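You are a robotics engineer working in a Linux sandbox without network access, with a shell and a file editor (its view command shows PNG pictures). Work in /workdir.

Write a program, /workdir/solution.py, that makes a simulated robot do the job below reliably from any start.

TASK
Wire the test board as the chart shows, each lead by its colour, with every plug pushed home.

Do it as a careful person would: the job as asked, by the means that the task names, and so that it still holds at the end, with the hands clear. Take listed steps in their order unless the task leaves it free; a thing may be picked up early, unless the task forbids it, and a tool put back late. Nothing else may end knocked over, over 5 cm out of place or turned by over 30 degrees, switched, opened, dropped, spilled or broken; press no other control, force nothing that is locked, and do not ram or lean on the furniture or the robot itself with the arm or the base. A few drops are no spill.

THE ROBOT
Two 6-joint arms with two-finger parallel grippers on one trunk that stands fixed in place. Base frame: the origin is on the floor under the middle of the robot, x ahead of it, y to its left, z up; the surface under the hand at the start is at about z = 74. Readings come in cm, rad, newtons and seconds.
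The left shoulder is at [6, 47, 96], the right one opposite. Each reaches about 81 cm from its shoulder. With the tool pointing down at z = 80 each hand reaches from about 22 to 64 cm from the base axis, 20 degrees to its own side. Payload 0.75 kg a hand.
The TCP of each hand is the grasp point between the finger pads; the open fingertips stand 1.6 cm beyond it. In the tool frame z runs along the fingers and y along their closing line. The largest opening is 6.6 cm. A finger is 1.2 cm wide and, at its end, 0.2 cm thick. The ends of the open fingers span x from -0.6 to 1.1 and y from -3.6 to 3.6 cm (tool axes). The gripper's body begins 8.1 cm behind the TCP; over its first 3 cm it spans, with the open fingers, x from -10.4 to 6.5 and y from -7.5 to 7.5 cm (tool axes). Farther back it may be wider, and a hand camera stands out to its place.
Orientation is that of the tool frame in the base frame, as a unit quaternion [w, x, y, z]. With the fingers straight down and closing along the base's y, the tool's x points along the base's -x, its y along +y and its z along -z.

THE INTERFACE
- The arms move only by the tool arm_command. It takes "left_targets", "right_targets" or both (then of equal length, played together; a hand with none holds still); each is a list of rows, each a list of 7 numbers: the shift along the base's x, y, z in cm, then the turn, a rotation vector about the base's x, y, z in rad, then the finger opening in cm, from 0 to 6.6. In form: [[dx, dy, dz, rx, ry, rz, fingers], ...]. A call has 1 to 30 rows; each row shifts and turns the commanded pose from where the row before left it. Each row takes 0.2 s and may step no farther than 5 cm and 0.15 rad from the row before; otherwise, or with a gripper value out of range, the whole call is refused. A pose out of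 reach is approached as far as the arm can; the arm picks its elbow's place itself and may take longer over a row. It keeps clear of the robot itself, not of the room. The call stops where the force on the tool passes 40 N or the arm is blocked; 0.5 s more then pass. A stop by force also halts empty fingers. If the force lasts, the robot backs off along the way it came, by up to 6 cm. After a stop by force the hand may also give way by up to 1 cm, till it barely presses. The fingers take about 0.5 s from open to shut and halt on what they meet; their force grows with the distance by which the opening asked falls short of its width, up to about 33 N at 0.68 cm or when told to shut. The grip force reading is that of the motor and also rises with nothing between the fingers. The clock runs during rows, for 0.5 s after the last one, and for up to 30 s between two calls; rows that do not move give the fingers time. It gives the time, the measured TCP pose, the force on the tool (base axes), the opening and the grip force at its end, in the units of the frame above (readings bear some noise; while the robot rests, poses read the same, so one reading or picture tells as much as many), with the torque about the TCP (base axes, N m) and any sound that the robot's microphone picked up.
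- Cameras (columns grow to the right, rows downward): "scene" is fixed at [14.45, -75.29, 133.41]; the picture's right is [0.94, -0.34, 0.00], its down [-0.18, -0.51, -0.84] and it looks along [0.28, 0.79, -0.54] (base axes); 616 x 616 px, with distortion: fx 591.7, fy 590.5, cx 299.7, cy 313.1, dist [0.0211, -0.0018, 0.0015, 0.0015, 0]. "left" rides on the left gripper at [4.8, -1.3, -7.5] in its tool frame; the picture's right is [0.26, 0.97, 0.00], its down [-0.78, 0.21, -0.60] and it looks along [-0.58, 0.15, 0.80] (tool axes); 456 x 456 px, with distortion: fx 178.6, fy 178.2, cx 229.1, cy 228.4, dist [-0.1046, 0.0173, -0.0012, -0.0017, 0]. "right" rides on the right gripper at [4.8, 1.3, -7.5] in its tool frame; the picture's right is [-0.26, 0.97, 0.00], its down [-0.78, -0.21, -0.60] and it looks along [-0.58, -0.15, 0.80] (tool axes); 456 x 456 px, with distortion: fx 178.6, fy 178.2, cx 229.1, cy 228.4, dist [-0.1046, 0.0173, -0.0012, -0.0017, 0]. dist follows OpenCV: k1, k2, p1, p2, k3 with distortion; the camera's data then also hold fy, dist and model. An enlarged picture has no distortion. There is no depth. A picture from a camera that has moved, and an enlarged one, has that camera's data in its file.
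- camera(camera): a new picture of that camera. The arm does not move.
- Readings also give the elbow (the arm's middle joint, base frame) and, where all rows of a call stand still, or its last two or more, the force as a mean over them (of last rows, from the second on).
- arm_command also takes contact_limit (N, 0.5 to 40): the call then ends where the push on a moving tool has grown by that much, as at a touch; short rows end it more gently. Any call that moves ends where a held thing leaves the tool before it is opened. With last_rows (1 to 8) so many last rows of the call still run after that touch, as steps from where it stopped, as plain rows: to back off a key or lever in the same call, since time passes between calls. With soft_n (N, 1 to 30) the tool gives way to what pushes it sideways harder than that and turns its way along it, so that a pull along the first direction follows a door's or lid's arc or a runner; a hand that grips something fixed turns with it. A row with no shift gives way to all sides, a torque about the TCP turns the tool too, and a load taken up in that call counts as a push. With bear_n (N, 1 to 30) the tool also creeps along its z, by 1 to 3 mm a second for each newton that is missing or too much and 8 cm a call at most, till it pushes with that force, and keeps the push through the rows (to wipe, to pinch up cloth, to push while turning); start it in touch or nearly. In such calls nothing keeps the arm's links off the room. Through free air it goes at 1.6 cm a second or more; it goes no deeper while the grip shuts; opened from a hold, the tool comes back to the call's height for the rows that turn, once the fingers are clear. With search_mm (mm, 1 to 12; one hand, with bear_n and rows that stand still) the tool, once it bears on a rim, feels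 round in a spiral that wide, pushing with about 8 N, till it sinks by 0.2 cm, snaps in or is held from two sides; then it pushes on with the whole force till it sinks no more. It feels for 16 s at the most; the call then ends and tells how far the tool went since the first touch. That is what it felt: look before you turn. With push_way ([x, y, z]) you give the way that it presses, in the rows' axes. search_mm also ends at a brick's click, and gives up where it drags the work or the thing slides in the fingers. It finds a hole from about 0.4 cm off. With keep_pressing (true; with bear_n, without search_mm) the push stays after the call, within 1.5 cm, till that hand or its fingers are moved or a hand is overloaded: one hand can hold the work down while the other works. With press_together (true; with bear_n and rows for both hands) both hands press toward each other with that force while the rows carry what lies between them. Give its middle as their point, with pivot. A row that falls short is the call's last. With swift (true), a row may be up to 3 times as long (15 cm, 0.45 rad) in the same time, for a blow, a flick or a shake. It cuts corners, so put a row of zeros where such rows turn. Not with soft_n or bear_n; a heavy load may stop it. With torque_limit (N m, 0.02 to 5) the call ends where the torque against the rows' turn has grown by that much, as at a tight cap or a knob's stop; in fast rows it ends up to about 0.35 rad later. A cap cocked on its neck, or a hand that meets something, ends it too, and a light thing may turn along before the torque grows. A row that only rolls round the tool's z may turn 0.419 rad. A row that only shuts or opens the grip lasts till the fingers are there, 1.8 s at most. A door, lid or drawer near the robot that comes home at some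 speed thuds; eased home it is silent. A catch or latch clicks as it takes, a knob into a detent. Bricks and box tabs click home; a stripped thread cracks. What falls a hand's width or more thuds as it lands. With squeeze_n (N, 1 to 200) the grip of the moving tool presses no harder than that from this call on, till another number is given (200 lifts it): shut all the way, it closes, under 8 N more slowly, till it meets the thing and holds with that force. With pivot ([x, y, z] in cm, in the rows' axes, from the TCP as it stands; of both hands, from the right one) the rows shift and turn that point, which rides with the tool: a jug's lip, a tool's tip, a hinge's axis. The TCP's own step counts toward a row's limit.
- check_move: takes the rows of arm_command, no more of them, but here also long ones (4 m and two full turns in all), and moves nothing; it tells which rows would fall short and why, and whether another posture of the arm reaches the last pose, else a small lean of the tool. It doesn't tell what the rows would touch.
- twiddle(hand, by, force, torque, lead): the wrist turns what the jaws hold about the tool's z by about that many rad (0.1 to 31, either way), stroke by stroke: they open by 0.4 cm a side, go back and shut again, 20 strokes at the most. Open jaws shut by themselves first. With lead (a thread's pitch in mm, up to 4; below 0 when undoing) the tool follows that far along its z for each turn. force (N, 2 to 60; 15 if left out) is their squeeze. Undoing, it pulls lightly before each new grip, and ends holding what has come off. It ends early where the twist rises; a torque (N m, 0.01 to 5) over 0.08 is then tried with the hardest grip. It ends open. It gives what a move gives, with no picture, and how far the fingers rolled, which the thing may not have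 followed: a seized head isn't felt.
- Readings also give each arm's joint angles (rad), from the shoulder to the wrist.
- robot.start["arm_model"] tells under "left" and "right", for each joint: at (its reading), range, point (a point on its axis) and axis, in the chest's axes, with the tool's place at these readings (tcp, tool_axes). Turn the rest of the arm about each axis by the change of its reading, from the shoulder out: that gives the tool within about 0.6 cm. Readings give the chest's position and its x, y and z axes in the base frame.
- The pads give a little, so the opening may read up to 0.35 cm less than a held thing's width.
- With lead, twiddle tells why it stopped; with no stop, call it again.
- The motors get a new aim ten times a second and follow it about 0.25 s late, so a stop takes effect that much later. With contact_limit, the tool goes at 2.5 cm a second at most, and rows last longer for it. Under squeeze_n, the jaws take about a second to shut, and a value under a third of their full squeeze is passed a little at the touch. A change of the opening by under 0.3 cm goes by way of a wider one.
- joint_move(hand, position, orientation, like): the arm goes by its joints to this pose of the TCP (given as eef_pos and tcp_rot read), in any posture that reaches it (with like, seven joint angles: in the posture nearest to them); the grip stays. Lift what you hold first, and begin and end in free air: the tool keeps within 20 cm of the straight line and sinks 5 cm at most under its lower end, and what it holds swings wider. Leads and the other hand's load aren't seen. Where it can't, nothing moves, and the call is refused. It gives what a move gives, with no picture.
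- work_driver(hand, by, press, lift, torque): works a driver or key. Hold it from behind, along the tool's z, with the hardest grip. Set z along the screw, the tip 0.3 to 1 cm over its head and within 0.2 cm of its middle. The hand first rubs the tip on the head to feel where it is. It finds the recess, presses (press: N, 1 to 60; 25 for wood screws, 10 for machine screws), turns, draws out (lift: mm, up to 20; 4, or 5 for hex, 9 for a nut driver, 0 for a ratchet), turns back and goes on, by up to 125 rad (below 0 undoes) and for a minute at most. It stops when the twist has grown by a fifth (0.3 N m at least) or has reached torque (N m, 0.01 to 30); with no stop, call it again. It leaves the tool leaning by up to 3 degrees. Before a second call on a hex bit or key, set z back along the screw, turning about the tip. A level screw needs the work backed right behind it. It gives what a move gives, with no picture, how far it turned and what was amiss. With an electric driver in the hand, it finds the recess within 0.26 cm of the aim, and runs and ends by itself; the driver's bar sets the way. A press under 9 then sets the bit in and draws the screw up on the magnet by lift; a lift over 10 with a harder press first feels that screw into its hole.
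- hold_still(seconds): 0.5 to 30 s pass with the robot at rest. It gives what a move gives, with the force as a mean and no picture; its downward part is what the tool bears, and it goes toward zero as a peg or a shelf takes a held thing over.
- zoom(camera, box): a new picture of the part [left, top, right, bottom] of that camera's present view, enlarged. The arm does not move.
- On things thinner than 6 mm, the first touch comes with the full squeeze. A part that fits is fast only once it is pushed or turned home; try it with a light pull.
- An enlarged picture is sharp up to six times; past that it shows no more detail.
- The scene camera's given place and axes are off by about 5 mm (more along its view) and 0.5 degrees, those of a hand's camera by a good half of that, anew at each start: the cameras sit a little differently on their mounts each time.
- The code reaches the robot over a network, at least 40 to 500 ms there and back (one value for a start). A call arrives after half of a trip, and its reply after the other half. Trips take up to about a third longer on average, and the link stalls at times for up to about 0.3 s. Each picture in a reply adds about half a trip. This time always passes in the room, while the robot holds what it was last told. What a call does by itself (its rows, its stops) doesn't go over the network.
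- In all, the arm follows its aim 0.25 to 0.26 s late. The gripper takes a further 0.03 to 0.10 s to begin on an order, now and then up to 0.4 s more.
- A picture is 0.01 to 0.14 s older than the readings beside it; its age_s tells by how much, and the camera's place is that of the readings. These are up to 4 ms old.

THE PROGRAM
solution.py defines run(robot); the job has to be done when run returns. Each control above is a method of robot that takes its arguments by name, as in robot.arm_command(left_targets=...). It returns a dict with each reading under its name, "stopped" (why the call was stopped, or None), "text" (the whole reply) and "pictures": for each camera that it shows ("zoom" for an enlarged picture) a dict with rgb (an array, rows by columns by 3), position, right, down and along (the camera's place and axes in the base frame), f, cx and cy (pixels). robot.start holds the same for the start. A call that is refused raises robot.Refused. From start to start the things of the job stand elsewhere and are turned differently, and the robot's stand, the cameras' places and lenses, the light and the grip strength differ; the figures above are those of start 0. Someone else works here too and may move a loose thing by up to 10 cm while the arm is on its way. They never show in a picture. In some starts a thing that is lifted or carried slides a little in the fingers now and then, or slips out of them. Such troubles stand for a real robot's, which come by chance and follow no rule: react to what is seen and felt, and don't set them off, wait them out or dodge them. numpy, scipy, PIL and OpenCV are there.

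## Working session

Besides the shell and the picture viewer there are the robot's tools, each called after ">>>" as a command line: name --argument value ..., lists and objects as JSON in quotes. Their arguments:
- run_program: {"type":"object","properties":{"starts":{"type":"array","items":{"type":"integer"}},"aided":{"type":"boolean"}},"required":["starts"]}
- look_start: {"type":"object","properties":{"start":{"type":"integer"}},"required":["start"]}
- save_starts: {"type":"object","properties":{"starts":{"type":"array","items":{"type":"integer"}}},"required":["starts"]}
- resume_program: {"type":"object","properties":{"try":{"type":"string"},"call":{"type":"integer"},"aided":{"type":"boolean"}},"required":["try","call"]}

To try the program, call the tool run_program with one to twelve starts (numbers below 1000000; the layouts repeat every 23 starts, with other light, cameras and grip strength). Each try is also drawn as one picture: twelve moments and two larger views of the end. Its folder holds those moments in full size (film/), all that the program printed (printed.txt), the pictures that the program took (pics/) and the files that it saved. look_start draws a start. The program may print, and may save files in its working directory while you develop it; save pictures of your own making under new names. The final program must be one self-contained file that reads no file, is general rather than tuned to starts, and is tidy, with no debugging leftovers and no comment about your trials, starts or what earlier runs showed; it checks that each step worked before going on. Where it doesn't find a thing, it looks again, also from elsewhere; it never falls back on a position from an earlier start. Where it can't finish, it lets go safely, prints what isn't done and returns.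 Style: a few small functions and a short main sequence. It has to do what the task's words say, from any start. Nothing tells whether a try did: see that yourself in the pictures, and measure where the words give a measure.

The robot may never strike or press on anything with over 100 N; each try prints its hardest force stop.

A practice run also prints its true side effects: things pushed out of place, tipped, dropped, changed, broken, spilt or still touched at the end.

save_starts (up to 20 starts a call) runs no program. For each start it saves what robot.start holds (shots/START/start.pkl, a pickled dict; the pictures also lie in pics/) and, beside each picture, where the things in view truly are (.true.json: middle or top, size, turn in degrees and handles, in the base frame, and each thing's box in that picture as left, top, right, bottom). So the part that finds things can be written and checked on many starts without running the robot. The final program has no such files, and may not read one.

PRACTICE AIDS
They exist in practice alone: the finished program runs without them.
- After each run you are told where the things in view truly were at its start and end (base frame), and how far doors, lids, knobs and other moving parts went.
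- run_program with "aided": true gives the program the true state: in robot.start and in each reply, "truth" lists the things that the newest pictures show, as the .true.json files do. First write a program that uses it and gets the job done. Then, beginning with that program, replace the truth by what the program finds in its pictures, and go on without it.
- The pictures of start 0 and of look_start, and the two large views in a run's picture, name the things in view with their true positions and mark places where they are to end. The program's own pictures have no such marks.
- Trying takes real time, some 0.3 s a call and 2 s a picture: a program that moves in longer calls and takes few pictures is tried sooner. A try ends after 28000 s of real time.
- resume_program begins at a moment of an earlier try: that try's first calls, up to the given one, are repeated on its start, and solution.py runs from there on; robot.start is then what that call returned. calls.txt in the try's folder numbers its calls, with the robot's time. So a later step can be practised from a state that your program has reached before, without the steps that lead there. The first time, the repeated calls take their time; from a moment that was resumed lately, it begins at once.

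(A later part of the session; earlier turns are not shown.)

View /workdir/pics/scenes0.png

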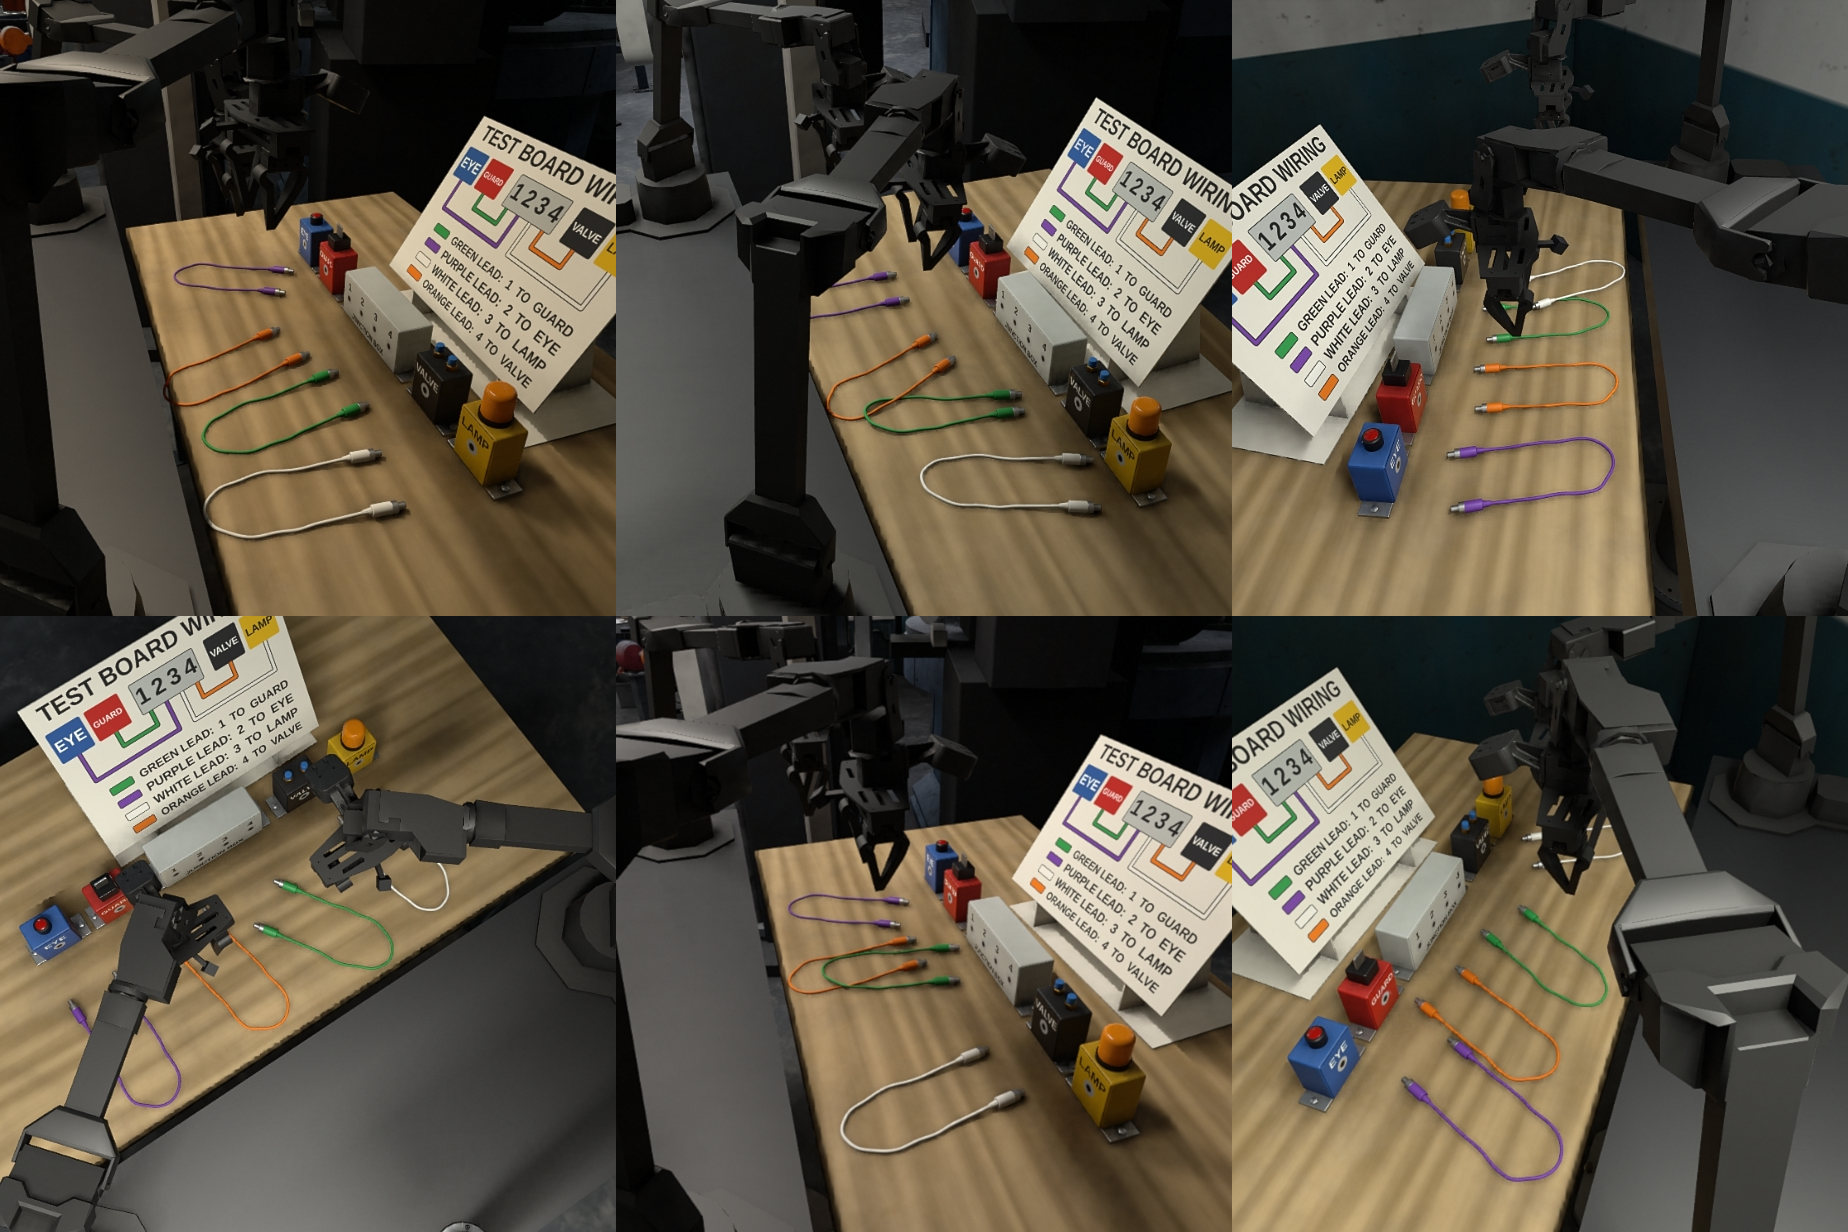

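View /workdir/pics/scenes1.png

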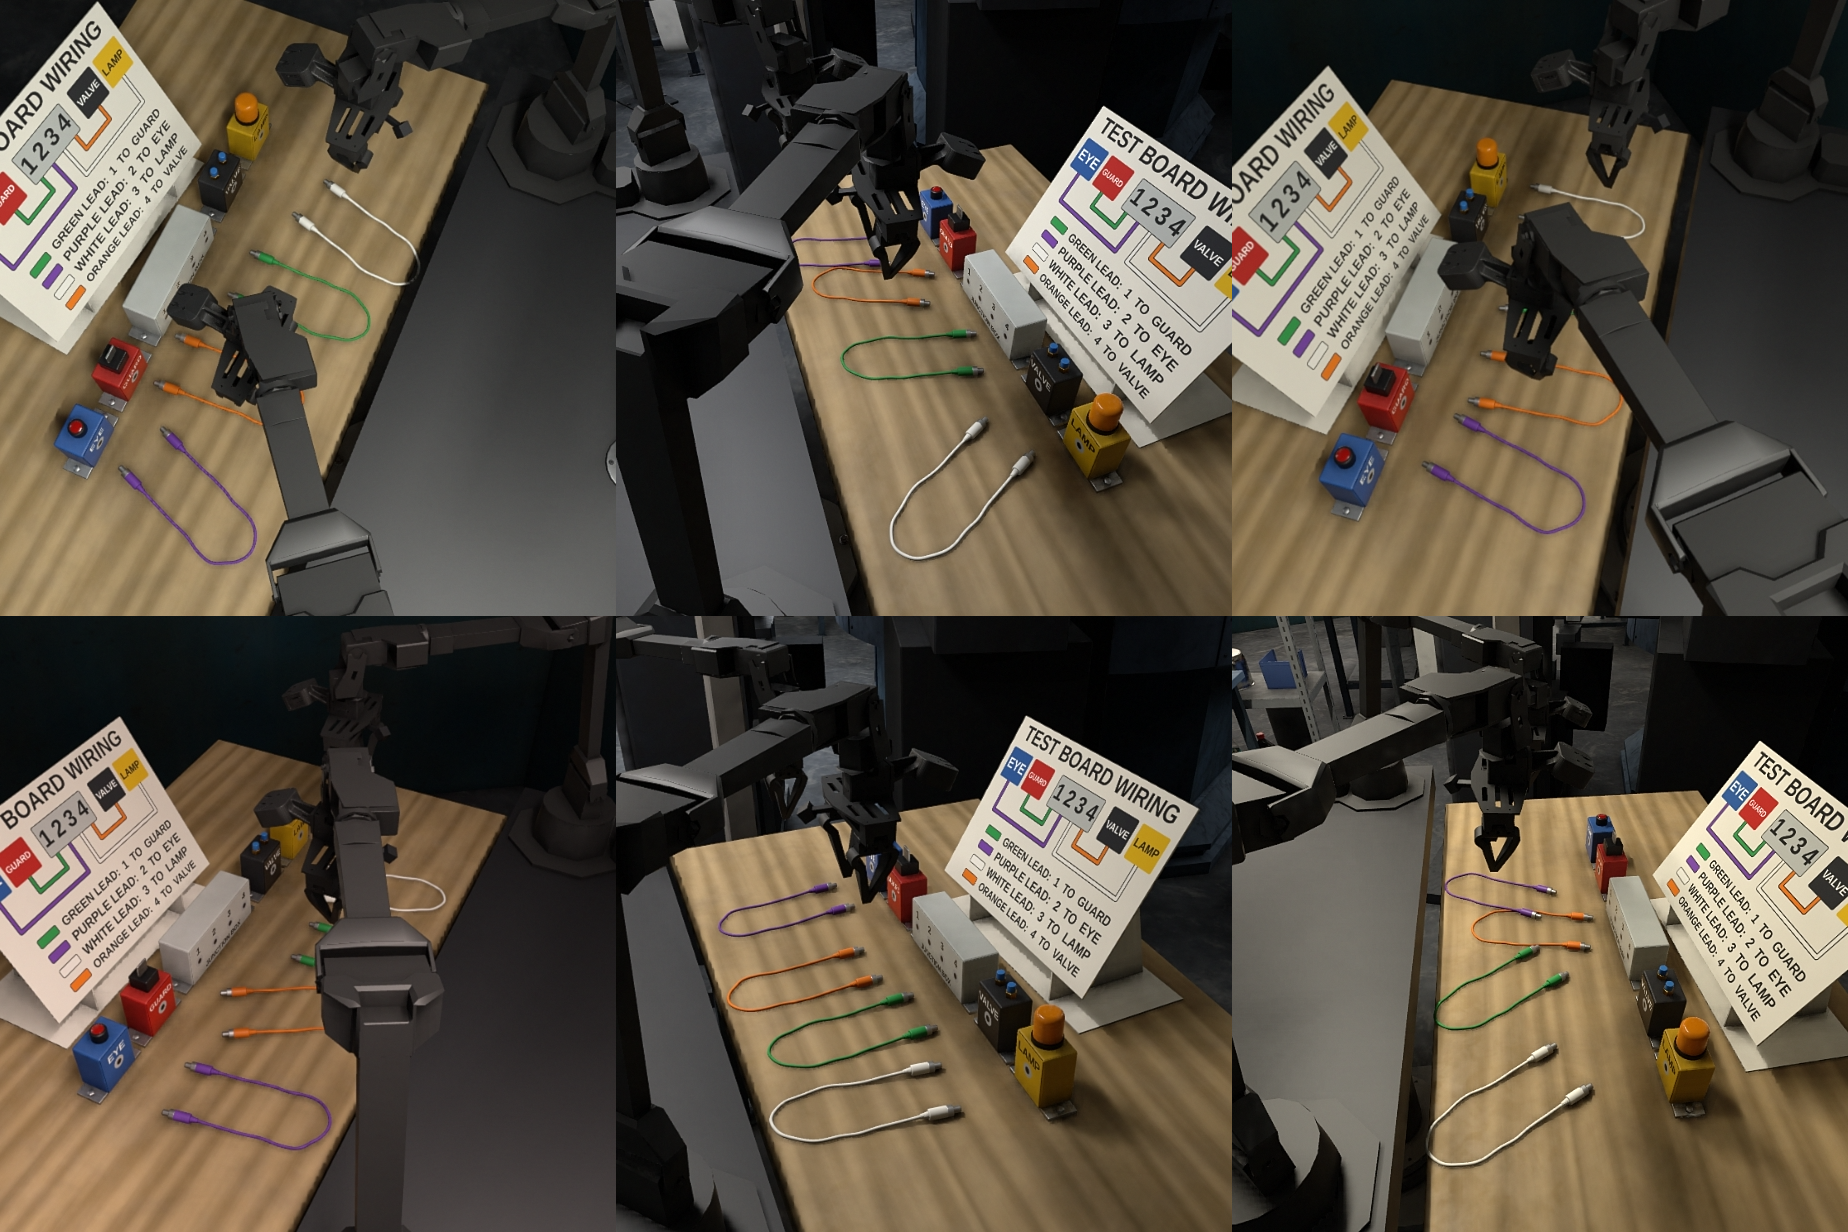

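View /workdir/pics/scenes2.png

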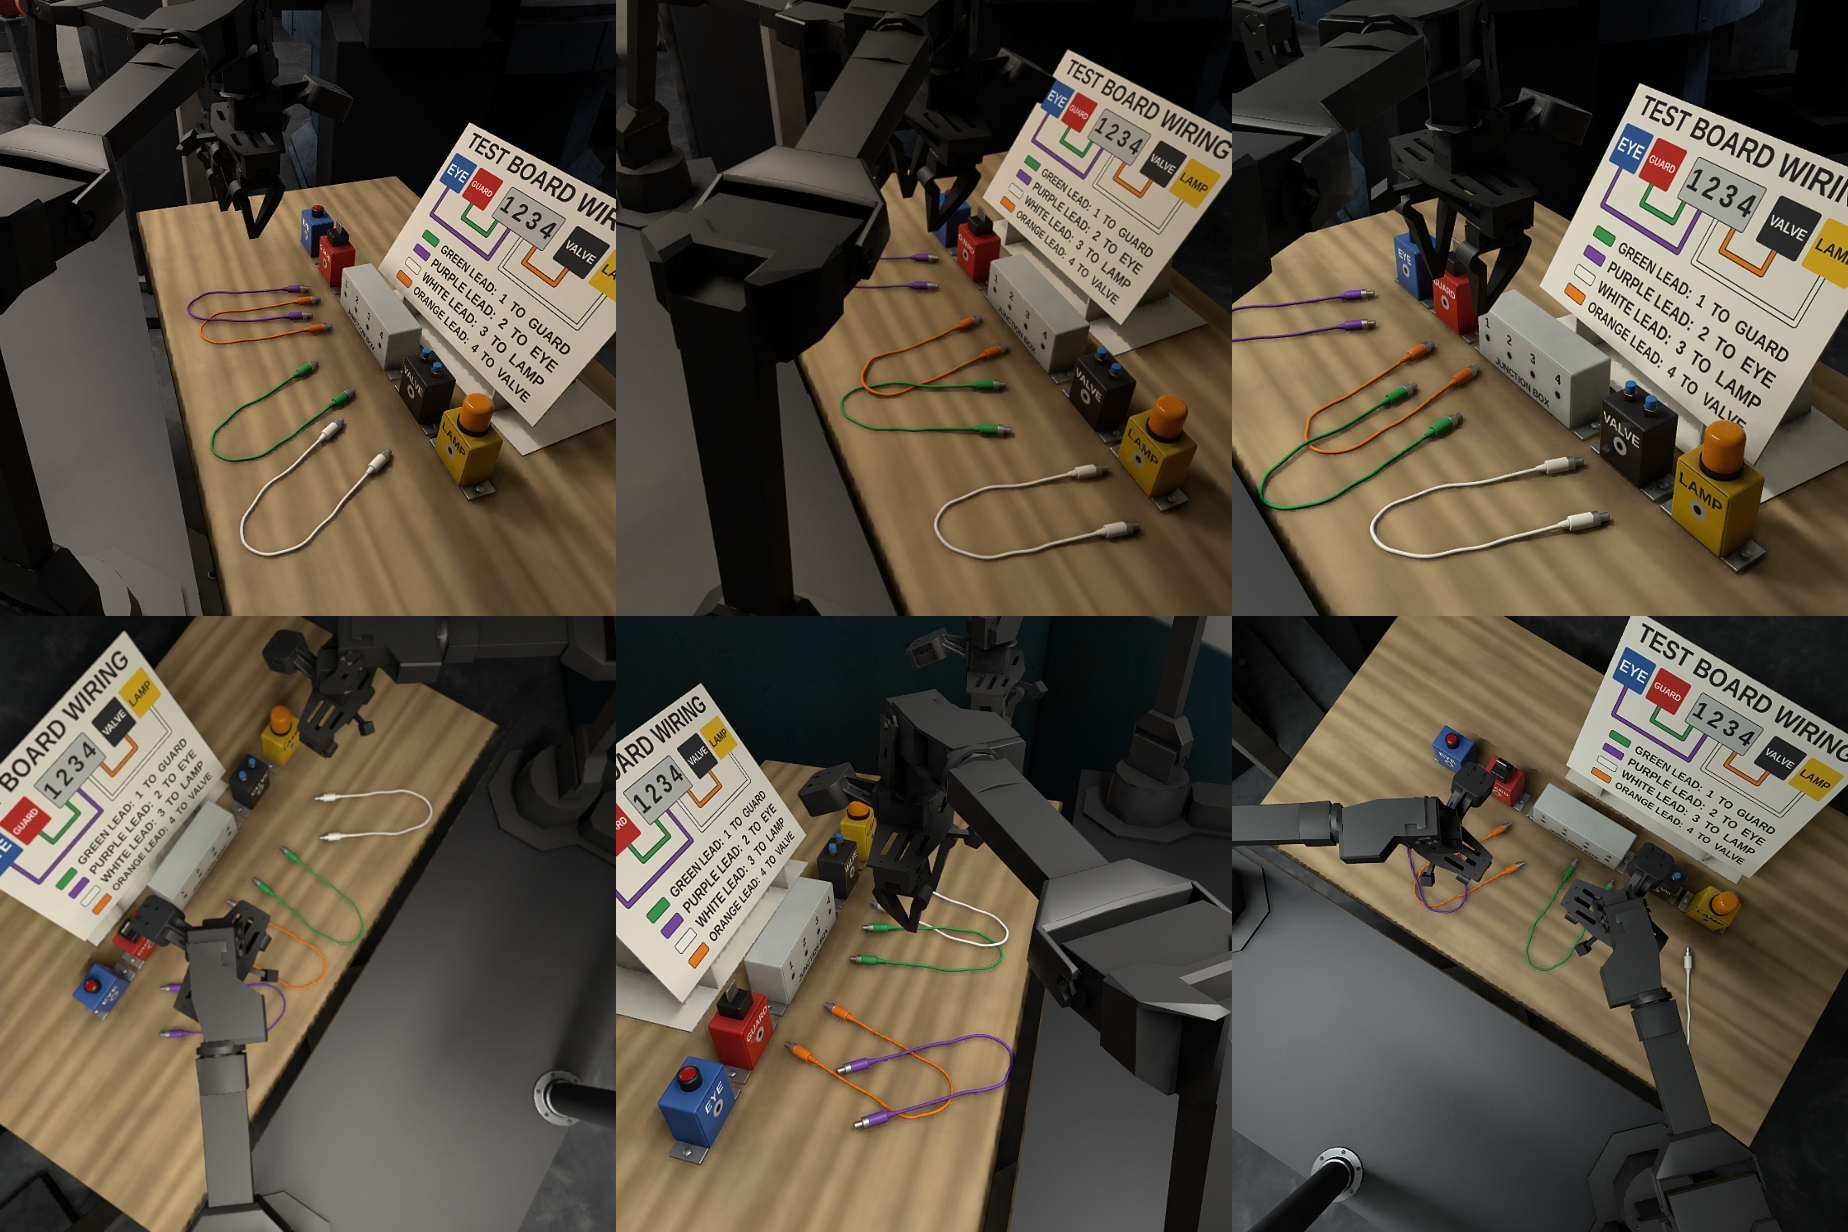

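View /workdir/pics/scenes3.png

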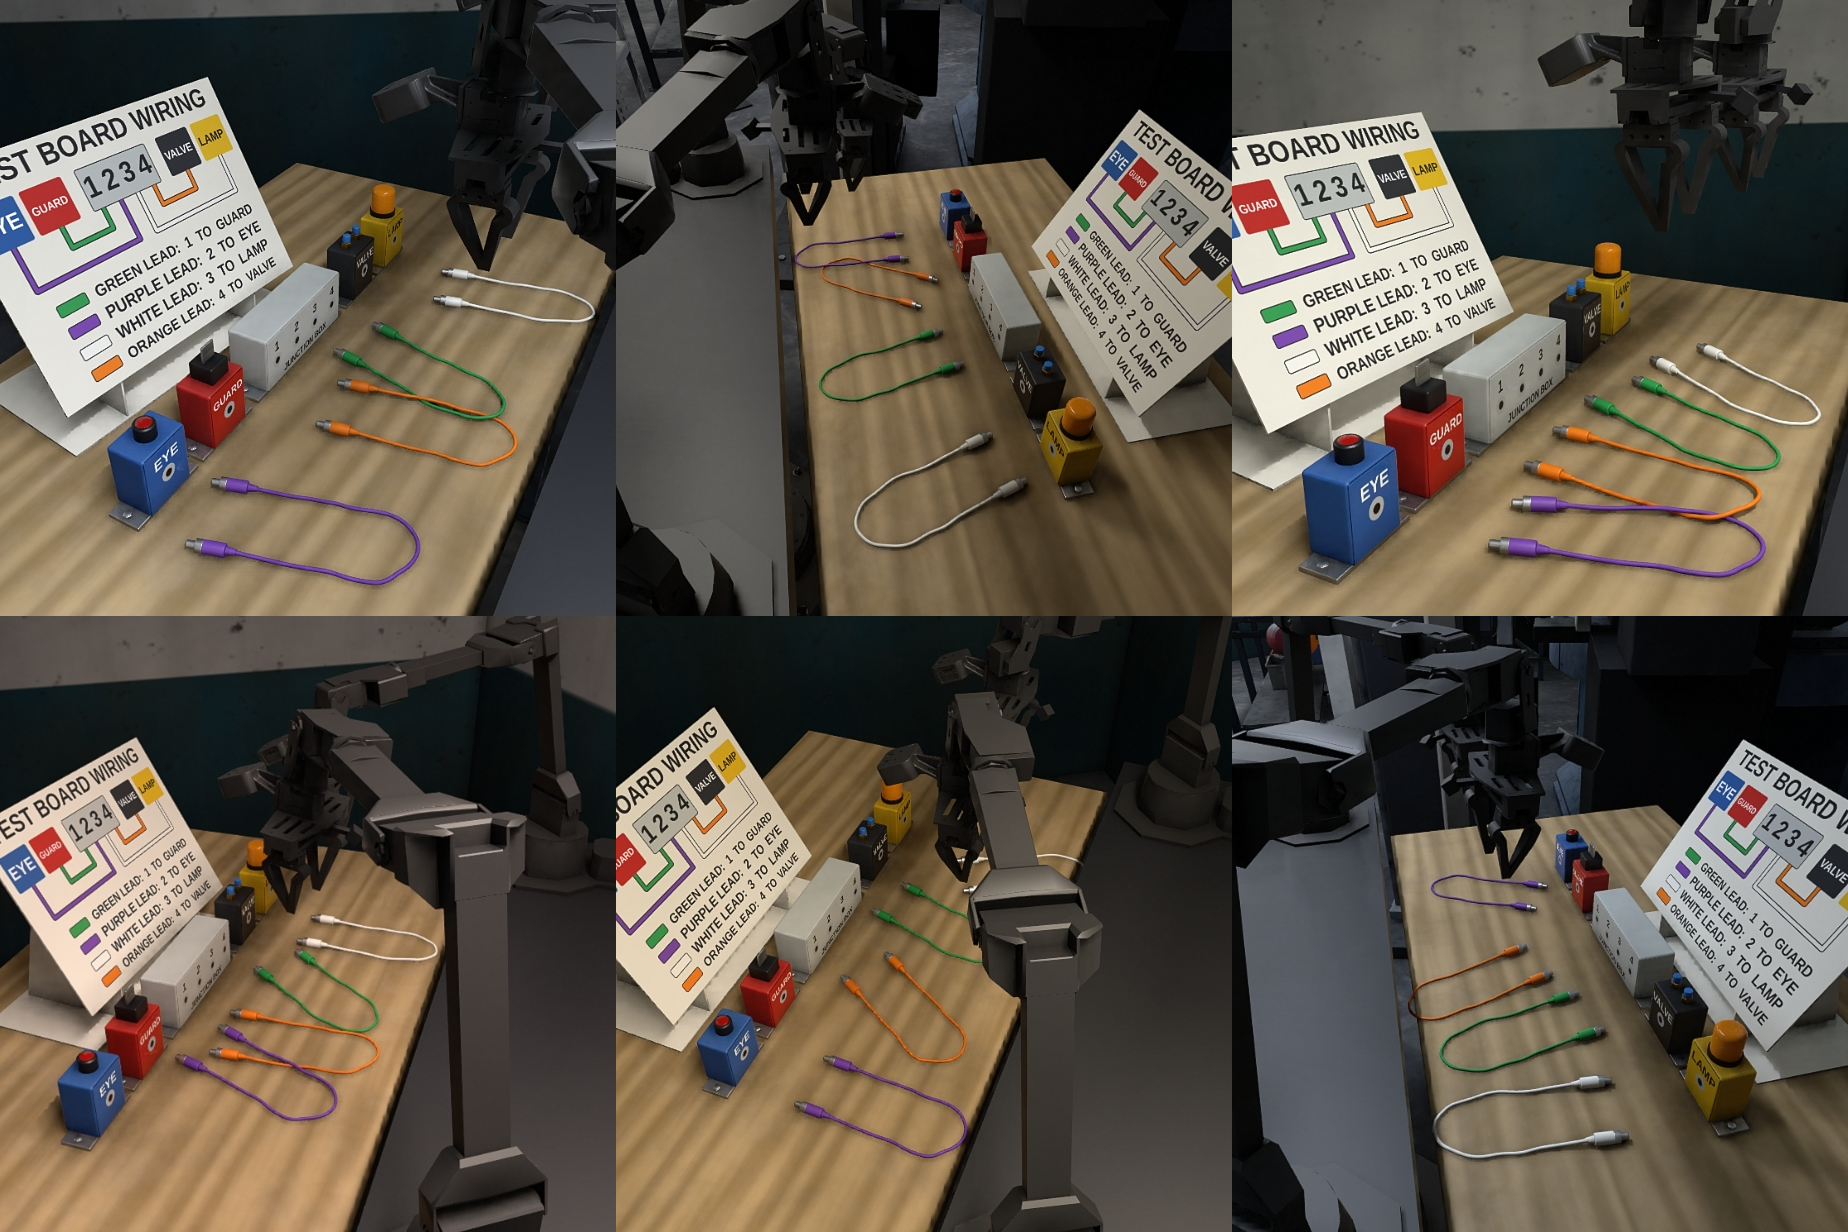

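```bash
cd /workdir && python3 -c "
import json,pickle
for s in list(range(26)):
    T={}
    for c in ['scene','left','right']:
        for t in json.load(open(f'shots/{s}/pics/000_{c}.true.json'))['things']:
            T[(t['name'],tuple(t['centre']))]=t
    d=pickle.load(open(f'shots/{s}/start.pkl','rb'))
    o=[]
    for col in ['purple','orange','green','white']:
        o.append(col[0]+':'+' '.join('(%.0f,%.0f)'%tuple(k[1][:2]) for k,t in T.items() if k[0]==col+' plug')+' %.0f'%([t['yaw']+90 for k,t in T.items() if k[0]==col+' plug']+[999])[0])
    ch=[(t['centre'],t['yaw']) for k,t in T.items() if 'chart' in k[0]]
    print(s,' '.join(o),ch, set(k[0] for k in T if 'plug' not in k[0] and 'lead' not in k[0] and 'chart' not in k[0]), d['chest position'], d['arm_model']['left']['point'][1], d['pictures']['left']['f'],d['pictures']['right']['f'])
"
```

```text
0 p:(48,25) (43,17) -30 o:(38,4) (40,-4) 16 g:(43,-10) (44,-18) 8 w:(42,-27) (40,-35) -7 [([73.0, -11.4, 90.3], -91.0)] set() [-0.02, 0.0, 96.0] [6.0, 47.0, 0.0] 178.6 178.6
1 p:(39,26) (39,17) -3 o:(40,4) (40,-3) 21 g:(46,-12) (45,-16) -16 w:(50,-28) (46,-36) -23 [([71.0, -1.9, 90.3], -88.0)] set() [0.01, 0.01, 96.02] [6.0, 47.0, 0.0] 178.6 178.6
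2 p:(43,30) (46,22) 15 o:(43,13) (45,5) 11 g:(44,-3) (46,-11) 13 w:(37,-13) (42,-21) 33 [([72.3, 3.0, 90.3], -97.0)] set() [0.01, -0.0, 96.0] [6.0, 47.0, 0.0] 178.6 178.6
3 p:(43,31) (43,22) 1 o:(43,12) (44,3) 11 g:(38,-4) (42,-11) 34 w:(46,-26) (46,-34) 4 [([71.3, -9.2, 90.3], -88.0)] set() [0.01, -0.01, 96.01] [6.0, 47.0, 0.0] 178.6 178.6
4 p:(45,24) (41,16) -28 o:(42,10) (42,2) -1 g:(49,5) (45,-3) -14 w:(44,-20) (45,-29) 9 [] set() [-0.01, 0.02, 95.99] [6.0, 47.0, 0.0] 178.6 178.6
5 p:(44,26) (41,18) -22 o:(48,13) (45,5) -21 g:(45,-4) (41,-12) -27 w:(42,-25) (47,-32) 34 [([75.2, -4.2, 90.3], -92.0)] set() [0.0, -0.01, 95.99] [6.0, 47.0, 0.0] 178.6 178.6
6 p:(48,30) (44,22) -21 o:(49,14) (49,6) 3 g:(44,-4) (44,-13) -1 w:(40,-22) (38,-30) -17 [] set() [-0.0, 0.0, 96.01] [6.0, 47.0, 0.0] 178.6 178.6
7 p:(44,28) (40,20) -20 o:(48,14) (44,6) -27 g:(48,-4) (46,-12) -17 w:(42,-23) (46,-31) 27 [([72.6, -13.0, 90.3], -88.0)] set() [-0.0, 0.01, 96.0] [6.0, 47.0, 0.0] 178.6 178.6
8 p:(46,23) (44,14) -12 o:(43,10) (44,2) 5 g:(43,-8) (45,-16) 13 w:(46,-29) (46,-37) 1 [([71.8, 0.2, 90.3], -94.0)] set() [-0.01, -0.02, 96.0] [6.0, 47.0, 0.0] 178.6 178.6
9 p:(42,29) (44,21) 10 o:(42,12) (46,5) 32 g:(39,-6) (40,-15) 5 w:(43,-23) (45,-31) 16 [] set() [0.01, 0.0, 95.99] [6.0, 47.0, 0.0] 178.6 178.6
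10 p:(45,29) (45,21) 4 o:(42,7) (42,-2) 1 g:(45,-8) (45,-16) 2 w:(43,-24) (42,-32) -7 [([74.7, -3.3, 90.3], -86.0)] set() [0.01, -0.0, 96.01] [6.0, 47.0, 0.0] 178.6 178.6
11 p:(42,15) (38,7) -28 o:(48,5) (46,-3) -14 g:(37,-4) (41,-11) 31 w:(37,-26) (41,-34) 29 [] set() [-0.0, 0.01, 95.99] [6.0, 47.0, 0.0] 178.6 178.6
12 p:(47,14) (45,6) -15 o:(48,10) (47,1) -6 g:(41,-8) (45,-16) 23 w:(41,-22) (45,-29) 30 [] set() [-0.0, 0.01, 96.01] [6.0, 47.0, 0.0] 178.6 178.6
13 p:(49,22) (45,15) -25 o:(48,2) (48,-5) 9 g:(44,-11) (41,-19) -21 w:(49,-30) (47,-38) -11 [([74.1, 8.6, 90.3], -88.0)] set() [0.02, 0.01, 95.99] [6.0, 47.0, 0.0] 178.6 178.6
14 p:(47,31) (43,23) -25 o:(47,12) (49,4) 14 g:(40,5) (42,-3) 10 w:(49,-17) (46,-25) -21 [([72.4, -13.2, 90.3], -95.0)] set() [0.0, 0.01, 95.99] [6.0, 47.0, 0.0] 178.6 178.6
15 p:(41,27) (46,20) 35 o:(44,9) (44,0) 4 g:(43,-6) (42,-14) -7 w:(37,-22) (42,-29) 38 [([71.6, 0.0, 90.3], -94.0)] set() [0.01, 0.01, 96.0] [6.0, 47.0, 0.0] 178.6 178.6
16 p:(36,21) (40,14) 35 o:(49,14) (46,6) -18 g:(46,-5) (46,-13) 10 w:(47,-18) (44,-26) -14 [] set() [0.0, 0.01, 96.01] [6.0, 47.0, 0.0] 178.6 178.6
17 p:(38,28) (48,21) 44 o:(48,12) (43,5) -26 g:(49,-5) (49,-14) 1 w:(41,-28) (46,-35) 30 [([74.3, -14.8, 90.3], -91.0)] set() [-0.01, 0.01, 96.0] [6.0, 47.0, 0.0] 178.6 178.6
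18 p:(46,30) (48,22) 18 o:(43,8) (44,0) 12 g:(48,-5) (46,-13) -10 w:(40,-25) (42,-34) 12 [] set() [0.01, -0.0, 96.01] [6.0, 47.0, 0.0] 178.6 178.6
19 p:(42,28) (42,20) -2 o:(46,12) (41,5) -36 g:(43,-4) (45,-12) 10 w:(45,-27) (47,-35) 16 [] set() [0.01, 0.01, 96.0] [6.0, 47.0, 0.0] 178.6 178.6
20 p:(42,22) (44,15) 17 o:(46,9) (46,0) -3 g:(46,-8) (43,-16) -22 w:(43,-23) (39,-30) -31 [] set() [0.0, 0.01, 96.0] [6.0, 47.0, 0.0] 178.6 178.6
21 p:(49,14) (46,5) -15 o:(45,10) (45,0) 5 g:(47,-11) (42,-18) -34 w:(42,-23) (42,-31) 1 [([71.3, -6.7, 90.3], -93.0)] set() [-0.01, 0.0, 95.99] [6.0, 47.0, 0.0] 178.6 178.6
22 p:(42,30) (42,21) -1 o:(46,7) (42,-1) -31 g:(48,-10) (46,-19) -16 w:(35,-23) (39,-30) 28 [] set() [-0.01, -0.0, 96.01] [6.0, 47.0, 0.0] 178.6 178.6
23 p:(48,25) (43,17) -30 o:(38,4) (40,-4) 16 g:(43,-10) (44,-18) 8 w:(42,-27) (40,-35) -7 [([73.0, -11.4, 90.3], -91.0)] set() [0.01, -0.0, 96.0] [6.0, 47.0, 0.0] 178.6 178.6
24 p:(39,26) (39,17) -3 o:(40,4) (40,-3) 21 g:(46,-12) (45,-16) -16 w:(50,-28) (46,-36) -23 [] set() [-0.01, -0.02, 96.01] [6.0, 47.0, 0.0] 178.6 178.6
25 p:(43,30) (46,22) 15 o:(43,13) (45,5) 11 g:(44,-3) (46,-11) 13 w:(37,-13) (42,-21) 33 [([72.3, 3.0, 90.3], -97.0)] set() [0.0, 0.01, 95.99] [6.0, 47.0, 0.0] 178.6 178.6
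```

```bash
cd /workdir && cat > solution.py <<'EOF'
import numpy as np, os, pickle, sys
from scipy.spatial.transform import Rotation as Rot

def rot(r, h):
    w,x,y,z = r[h+'_tcp_rot']
    return Rot.from_quat([x,y,z,w])

DOWN = Rot.from_matrix(np.diag([-1.,1,-1]))
def move(robot, r, h, p, R, g):
    d = np.array(p)-r[h+'_eef_pos']
    w = (R*rot(r,h).inv()).as_rotvec()
    n = int(max(2, np.ceil(np.linalg.norm(d)/2.5), np.ceil(np.linalg.norm(w)/0.1)))
    rows = [list(d/n)+list(w/n)+[g]]*n
    r = robot.arm_command(**{h+'_targets': [[float(v) for v in x] for x in rows]})
    print(h, p, r['text'], list(r['pictures']))
    return r

def run(robot):
    print(os.getcwd(), os.listdir('.'), os.path.exists('/workdir/shots'), dir(robot))
    r = robot.start
    print(r.get('truth'))
    r = move(robot, r, 'right', [35,-25,100], DOWN, 6.6)
    r = move(robot, r, 'left', [35,25,100], DOWN, 6.6)
    z = robot.camera(camera='scene')
    print(z['text'])
    z = robot.zoom(camera='scene', box=[50,400,250,600])
    print(z['text'], {k:(v if k!='rgb' else v.shape) for k,v in z['pictures']['zoom'].items()})
    z = robot.zoom(camera='scene', box=[200,300,360,460])
    z = robot.zoom(camera='scene', box=[240,470,340,570])
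    r = move(robot, r, 'left', [42,3,90], DOWN, 6.6)
    z = robot.camera(camera='left')
    r = move(robot, r, 'left', [44,3,84], Rot.from_euler('y',-30,degrees=True)*DOWN, 6.6)
    z = robot.camera(camera='left')
    z = robot.zoom(camera='left', box=[130,130,330,330])
    print(z['text'], {k:(v if k!='rgb' else v.shape) for k,v in z['pictures']['zoom'].items()})
    z = robot.zoom(camera='left', box=[0,0,456,456])
    print(z['text'], {k:(v if k!='rgb' else v.shape) for k,v in z['pictures']['zoom'].items()})
    r = move(robot, r, 'left', [44,3,84], Rot.from_euler('y',-30,degrees=True)*DOWN, 1.4)
    z = robot.camera(camera='left')
    z = robot.camera(camera='scene')
EOF
```

```text
(no output)
```

>>> run_program --starts '[20]' --aided true

```text
start 20: the program ran to its end; ended at 15 s after 15 calls; force stops 0; side effects: none; picture: runs/004_start20/film.png
truly, at the start (base frame, cm): green lead middle [33.2, -6.9, 74.3]; green plug middle [46.4, -7.6, 74.7], turned -112.0 degrees; green plug middle [43.1, -15.5, 74.7], turned -112.0 degrees; purple lead middle [31.2, 14.2, 74.4]; purple plug middle [42.3, 21.8, 74.7], turned -73.0 degrees; purple plug middle [43.7, 14.9, 74.7], turned -67.0 degrees; white lead middle [30.5, -19.9, 74.3]; white plug middle [43.4, -22.6, 74.7], turned -121.0 degrees; white plug middle [39.0, -30.0, 74.7], turned -121.0 degrees; orange lead middle [33.4, 4.9, 74.5]; orange plug middle [45.6, 9.0, 74.7], turned -93.0 degrees; orange plug middle [46.2, 0.5, 74.7], turned -88.0 degrees
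truly, at the end (base frame, cm): green lead middle [33.2, -6.9, 74.3]; green plug middle [46.4, -7.6, 74.7], turned -112.0 degrees; green plug middle [43.1, -15.5, 74.7], turned -112.0 degrees; purple lead middle [31.2, 14.2, 74.4]; purple plug middle [42.3, 21.8, 74.7], turned -73.0 degrees; purple plug middle [43.7, 14.9, 74.7], turned -67.0 degrees; white lead middle [30.5, -19.9, 74.3]; white plug middle [43.4, -22.6, 74.7], turned -121.0 degrees; white plug middle [39.0, -30.0, 74.7], turned -121.0 degrees; orange lead middle [33.4, 4.9, 74.5]; orange plug middle [45.6, 9.0, 74.7], turned -93.0 degrees; orange plug middle [46.2, 0.5, 74.7], turned -88.0 degrees; wiring chart middle [75.8, 1.7, 90.3], turned -97.0 degrees
.07, -0.01]
right_finger_gap: 6.59
right_gripper_force: 0.0
right_joint angles: [0.646, 0.049, 0.0, 1.723, 0.002, 1.389, 0.648]
right_elbow: [11.94, -42.26, 125.92]
left joints allow a turn about the tool's z of: [3.84, -2.094]
chest position: [0.0, 0.01, 96.0]
chest axes: [[1.0, 0.0, 0.0], [0.0, 1.0, 0.0], [0.0, 0.0, 1.0]] []
left [44, 3, 84] t: 11.0
left_eef_pos: [43.86, 3.06, 82.8]
left_tcp_rot: [0.25, -0.001, 0.968, 0.007]
left_wrist_force: [4.3, -7.8, -0.3]
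left_moment: [0.14, 0.1, 0.14]
left_finger_gap: 6.6
left_gripper_force: 0.0
left_joint angles: [1.004, 0.78, 0.0, 1.236, -0.546, 0.927, 1.293]
left_elbow: [19.61, 25.75, 113.31]
right_eef_pos: [35.03, -25.05, 99.71]
right_tcp_rot: [-0.009, 0.001, 1.0, -0.005]
right_wrist_force: [4.0, 3.9, 0.4]
right_moment: [-0.1, 0.07, -0.02]
right_finger_gap: 6.59
right_gripper_force: 0.1
right_joint angles: [0.646, 0.047, 0.0, 1.724, 0.003, 1.389, 0.648]
right_elbow: [11.83, -42.81, 125.74]
left joints allow a turn about the tool's z of: [4.363, -1.745]
chest position: [0.0, 0.01, 96.0]
chest axes: [[1.0, 0.0, 0.0], [0.0, 1.0, 0.0], [0.0, 0.0, 1.0]] []
2.12 times; it has an f, cx and cy of its own {'position': array([36.07,  1.8 , 86.97]), 'right': array([-0.2271,  0.9676, -0.1107]), 'down': array([0.3853, 0.1937, 0.9022]), 'along': array([ 0.8944,  0.1623, -0.4168]), 'f': 378.0, 'cx': 224.5, 'cy': 223.2, 'age_s': 0.023, 'rgb': (456, 456, 3)}
0.85 times; it has an f, cx and cy of its own {'position': array([36.06,  1.8 , 86.97]), 'right': array([-0.227 ,  0.9676, -0.1107]), 'down': array([0.3853, 0.1936, 0.9022]), 'along': array([ 0.8944,  0.1622, -0.4168]), 'f': 151.8, 'cx': 226.8, 'cy': 226.7, 'age_s': 0.038, 'rgb': (456, 456, 3)}
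left [44, 3, 84] t: 14.2
left_eef_pos: [44.01, 3.19, 83.01]
left_tcp_rot: [0.258, 0.004, 0.966, 0.007]
left_wrist_force: [4.1, -6.6, -4.2]
left_moment: [-0.14, -0.03, -0.04]
left_finger_gap: 1.36
left_gripper_force: 0.0
left_joint angles: [1.004, 0.771, 0.0, 1.248, -0.565, 0.916, 1.299]
left_elbow: [19.56, 25.51, 113.59]
right_eef_pos: [35.02, -25.07, 99.73]
right_tcp_rot: [-0.008, 0.001, 1.0, -0.005]
right_wrist_force: [4.8, 2.1, -0.8]
right_moment: [-0.09, 0.07, -0.03]
right_finger_gap: 6.59
right_gripper_force: 0.0
right_joint angles: [0.646, 0.047, 0.0, 1.724, 0.003, 1.389, 0.648]
right_elbow: [11.83, -42.81, 125.74]
left joints allow a turn about the tool's z of: [4.363, -1.745]
chest position: [0.0, 0.01, 96.0]
chest axes: [[1.0, 0.0, 0.0], [0.0, 1.0, 0.0], [0.0, 0.0, 1.0]] []
```

```bash
cd /workdir && ls -R runs/004_start20 && cat runs/004_start20/calls.txt && head -c 3500 runs/004_start20/printed.txt
```

```text
runs/004_start20:
calls.txt
film
film.png
pics
printed.txt
solution.py

runs/004_start20/film:
00_0s.png
01_0s.png
02_4s.png
03_4s.png
04_4s.png
05_11s.png
06_11s.png
07_15s.png
08_15s.png
09_15s.png
10_15s.png
11_15s.png

runs/004_start20/pics:
000_left.json
000_left.png
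000_right.json
000_right.png
000_scene.json
000_scene.png
003_scene.json
003_scene.png
004_zoom.json
004_zoom.png
005_zoom.json
005_zoom.png
006_zoom.json
006_zoom.png
008_left.json
008_left.png
011_left.json
011_left.png
012_zoom.json
012_zoom.png
013_zoom.json
013_zoom.png
015_left.json
015_left.png
016_scene.json
016_scene.png
1 1.7 s arm_command
2 3.9 s arm_command
3 4.2 s camera
4 4.7 s zoom
5 5.1 s zoom
6 5.6 s zoom
7 8.6 s arm_command
8 8.8 s camera
9 11.0 s arm_command
10 11.3 s camera
11 11.8 s zoom
12 12.3 s zoom
13 14.2 s arm_command
14 14.4 s camera
15 14.9 s camera
/workdir/runs/004_start20 ['.link', 'solution.py', 'printed.txt', 'pics'] True ['Refused', '__class__', '__delattr__', '__dict__', '__dir__', '__doc__', '__eq__', '__firstlineno__', '__format__', '__ge__', '__getattr__', '__getattribute__', '__getstate__', '__gt__', '__hash__', '__init__', '__init_subclass__', '__le__', '__lt__', '__module__', '__ne__', '__new__', '__reduce__', '__reduce_ex__', '__repr__', '__setattr__', '__sizeof__', '__static_attributes__', '__str__', '__subclasshook__', '__weakref__', '_answer', '_n', 'start']
[{'name': 'green lead', 'centre': [33.2, -6.9, 74.3], 'corners': [[44.0, -6.6, 74.7], [27.2, -1.7, 74.2], [25.5, -6.4, 74.2], [40.8, -14.6, 74.7]], 'top_z': 74.7}, {'name': 'green plug', 'centre': [46.4, -7.6, 74.7], 'size': [1.4, 1.4, 5.4], 'yaw': -112.0, 'tilt': 90, 'foot_top_z': [74.0, 75.4]}, {'name': 'green plug', 'centre': [43.1, -15.5, 74.7], 'size': [1.4, 1.4, 5.4], 'yaw': -112.0, 'tilt': 90, 'foot_top_z': [74.0, 75.4]}, {'name': 'purple lead', 'centre': [31.2, 14.2, 74.4], 'corners': [[41.4, 13.9, 74.7], [39.9, 21.0, 74.7], [23.6, 13.9, 74.2], [25.5, 8.9, 74.2]], 'top_z': 74.7}, {'name': 'purple plug', 'centre': [42.3, 21.8, 74.7], 'size': [1.4, 1.4, 5.4], 'yaw':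 -73.0, 'tilt': 90, 'foot_top_z': [74.0, 75.4]}, {'name': 'purple plug', 'centre': [43.7, 14.9, 74.7], 'size': [1.4, 1.4, 5.4], 'yaw': -67.0, 'tilt': 90, 'foot_top_z': [74.0, 75.4]}, {'name': 'white lead', 'centre': [30.5, -19.9, 74.3], 'corners': [[41.3, -21.3, 74.7], [25.4, -13.9, 74.2], [23.0, -18.2, 74.2], [36.9, -28.7, 74.7]], 'top_z': 74.7}, {'name': 'white plug', 'centre': [43.4, -22.6, 74.7], 'size': [1.4, 1.4, 5.4], 'yaw': -121.0, 'tilt': 90, 'foot_top_z': [74.0, 75.4]}, {'name': 'white plug', 'centre': [39.0, -30.0, 74.7], 'size': [1.4, 1.4, 5.4], 'yaw': -121.0, 'tilt': 90, 'foot_top_z': [74.0, 75.4]}, {'name': 'orange lead', 'centre': [33.4, 4.9, 74.5], 'corners': [[43.1, 9.2, 74.7], [27.8, 9.1, 74.7], [26.2, 2.2, 74.6], [43.7, 0.5, 74.7]], 'top_z': 74.9}, {'name': 'orange plug', 'centre': [45.6, 9.0, 74.7], 'size': [1.4, 1.4, 5.4], 'yaw': -93.0, 'tilt': 90, 'foot_top_z': [74.0, 75.4]}, {'name': 'orange plug', 'centre': [46.2, 0.5, 74.7], 'size': [1.4, 1.4, 5.4], 'yaw': -88.0, 'tilt': 90, 'foot_top_z': [74.0, 75.4]}]
right [35, -25, 100] t: 1.7
left_eef_pos: [33.94, 10.03, 104.0]
left_tcp_rot: [-0.005, 0.001, 1.0, 0.004]
left_wrist_force: [1.2, -1.5, 0.6]
left_moment: [0.19, 0.05, 0.05]
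left_finger_gap: 6.6
left_gripper_force: 0.1
left_joint angles: [0.922, 0.382, 0.0, 1.11, 0.003, 1.663, 0.92]
left_elbow: [16.05, 33.46, 121.64]
right_eef_pos: [35.09, -24.91, 99.73]
right_tcp_rot: [-0.009, 0.001, 1.0, -0.005]
right_wrist_force: [7.9, 6.0, 2.7]
right_moment: [-0.14, 0.15, 0.01]
right_finger_gap: 6.59
right_gripper_force: 0.0
right_joint angles: [0.649, 0.052, 0.0, 1.717, 0.002, 1.393, 0.649]
right_elbow: [11.89, -42.38, 125.44]
right joints allow a turn about the tool's z of: [2.269, -3.665]
chest position: [0.0, 0.01, 96.0]
chest axes: [[1.0, 0.0, 0.0], [0.0, 1.0, 0.0], [0.0, 0.0, 1.0]] []
left [35, 25, 100] t: 3.9
left_eef_pos: [35.01, 24.85, 99.87]
left_tcp_rot: [-0.008, -0.002, 1.0, 0.005]
left_wrist_force: [6.5, -5.0, 2.5]
left_moment: [0.15, 0.22, 0.02]
left_finger_gap: 6.6
left_gripper_force: 0.0
left_joint angles: [0.651, 0.049, 0.0, 1.717, 0.002, 1.395, 0.653]
left_elbow: [12.08, 42.33, 125.5]
right_eef_pos: [35.05, -25.0, 99.7]
right_tcp_rot: [-0.009, 0.001, 1.0, -0.005]
right_wrist_force: [6.5, 5.5, 1.7]
right_moment: [-0.1
```

View /workdir/runs/004_start20/film.png

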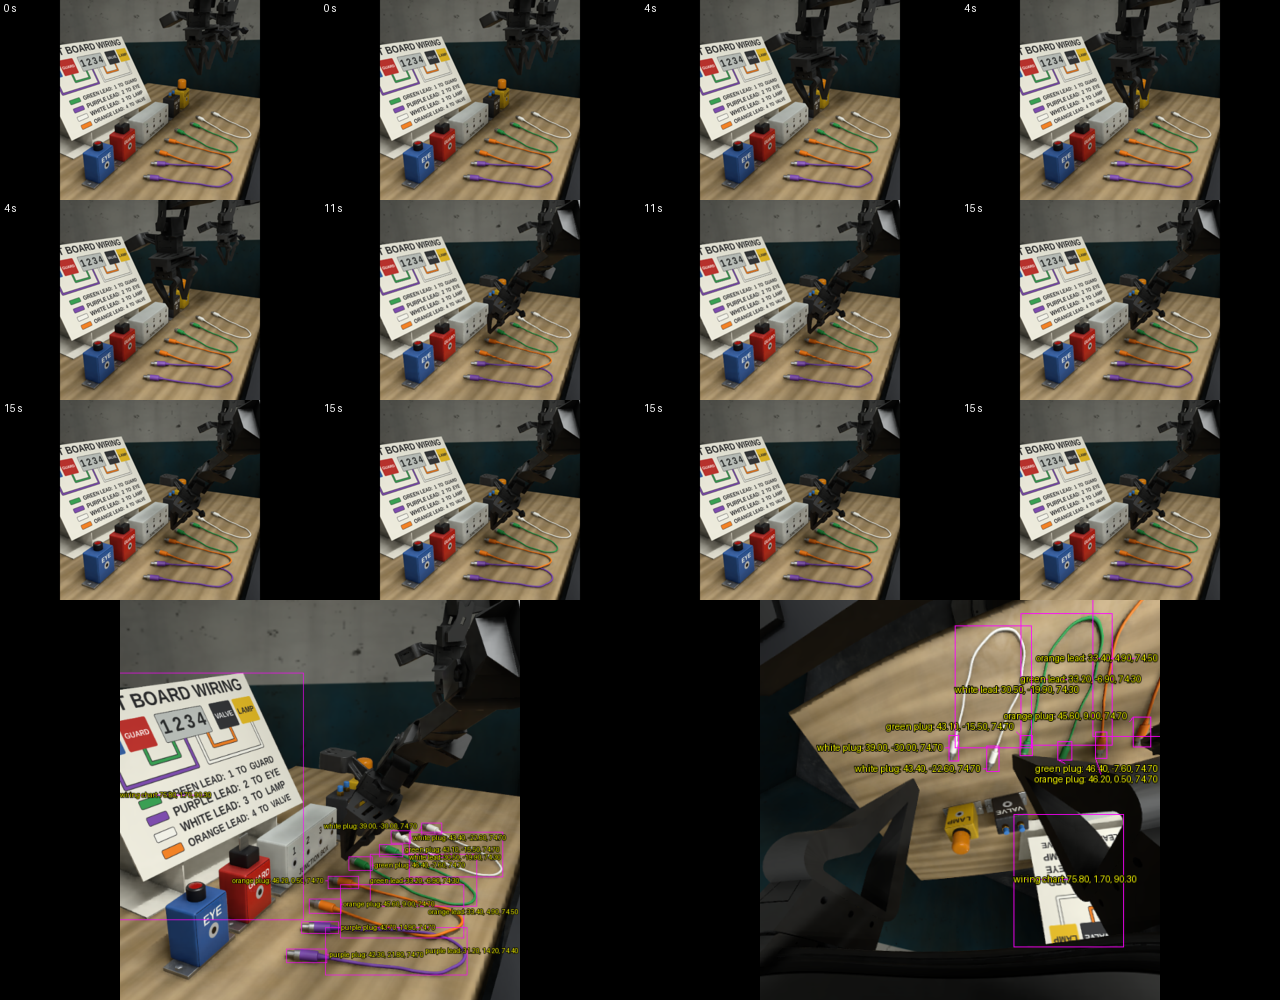

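```bash
cd /workdir && cat > mont.py <<'EOF'
import sys
from PIL import Image, ImageDraw
def mont(files, out, cols=3, size=616, flip=False):
    ims=[]
    for f in files:
        im=Image.open(f).convert('RGB') if isinstance(f,str) else Image.fromarray(f)
        im=im.resize((size,int(size*im.height/im.width)), Image.LANCZOS)
        if flip: im=im.rotate(180)
        if isinstance(f,str): ImageDraw.Draw(im).text((3,3), f.split('/')[-1], fill=(0,255,255))
        ims.append(im)
    h=max(i.height for i in ims)
    rows=(len(ims)+cols-1)//cols
    M=Image.new('RGB',(cols*size,rows*h))
    for i,im in enumerate(ims): M.paste(im,((i%cols)*size,(i//cols)*h))
    M.save(out)
if __name__=='__main__':
    mont(sys.argv[4:], sys.argv[1], int(sys.argv[2]), int(sys.argv[3]))
EOF
P=runs/004_start20/pics; python3 mont.py pics/m.png 3 616 $P/004_zoom.png $P/005_zoom.png $P/006_zoom.png $P/008_left.png $P/011_left.png $P/012_zoom.png $P/013_zoom.png $P/015_left.png $P/016_scene.png
```

```text
(no output)
```

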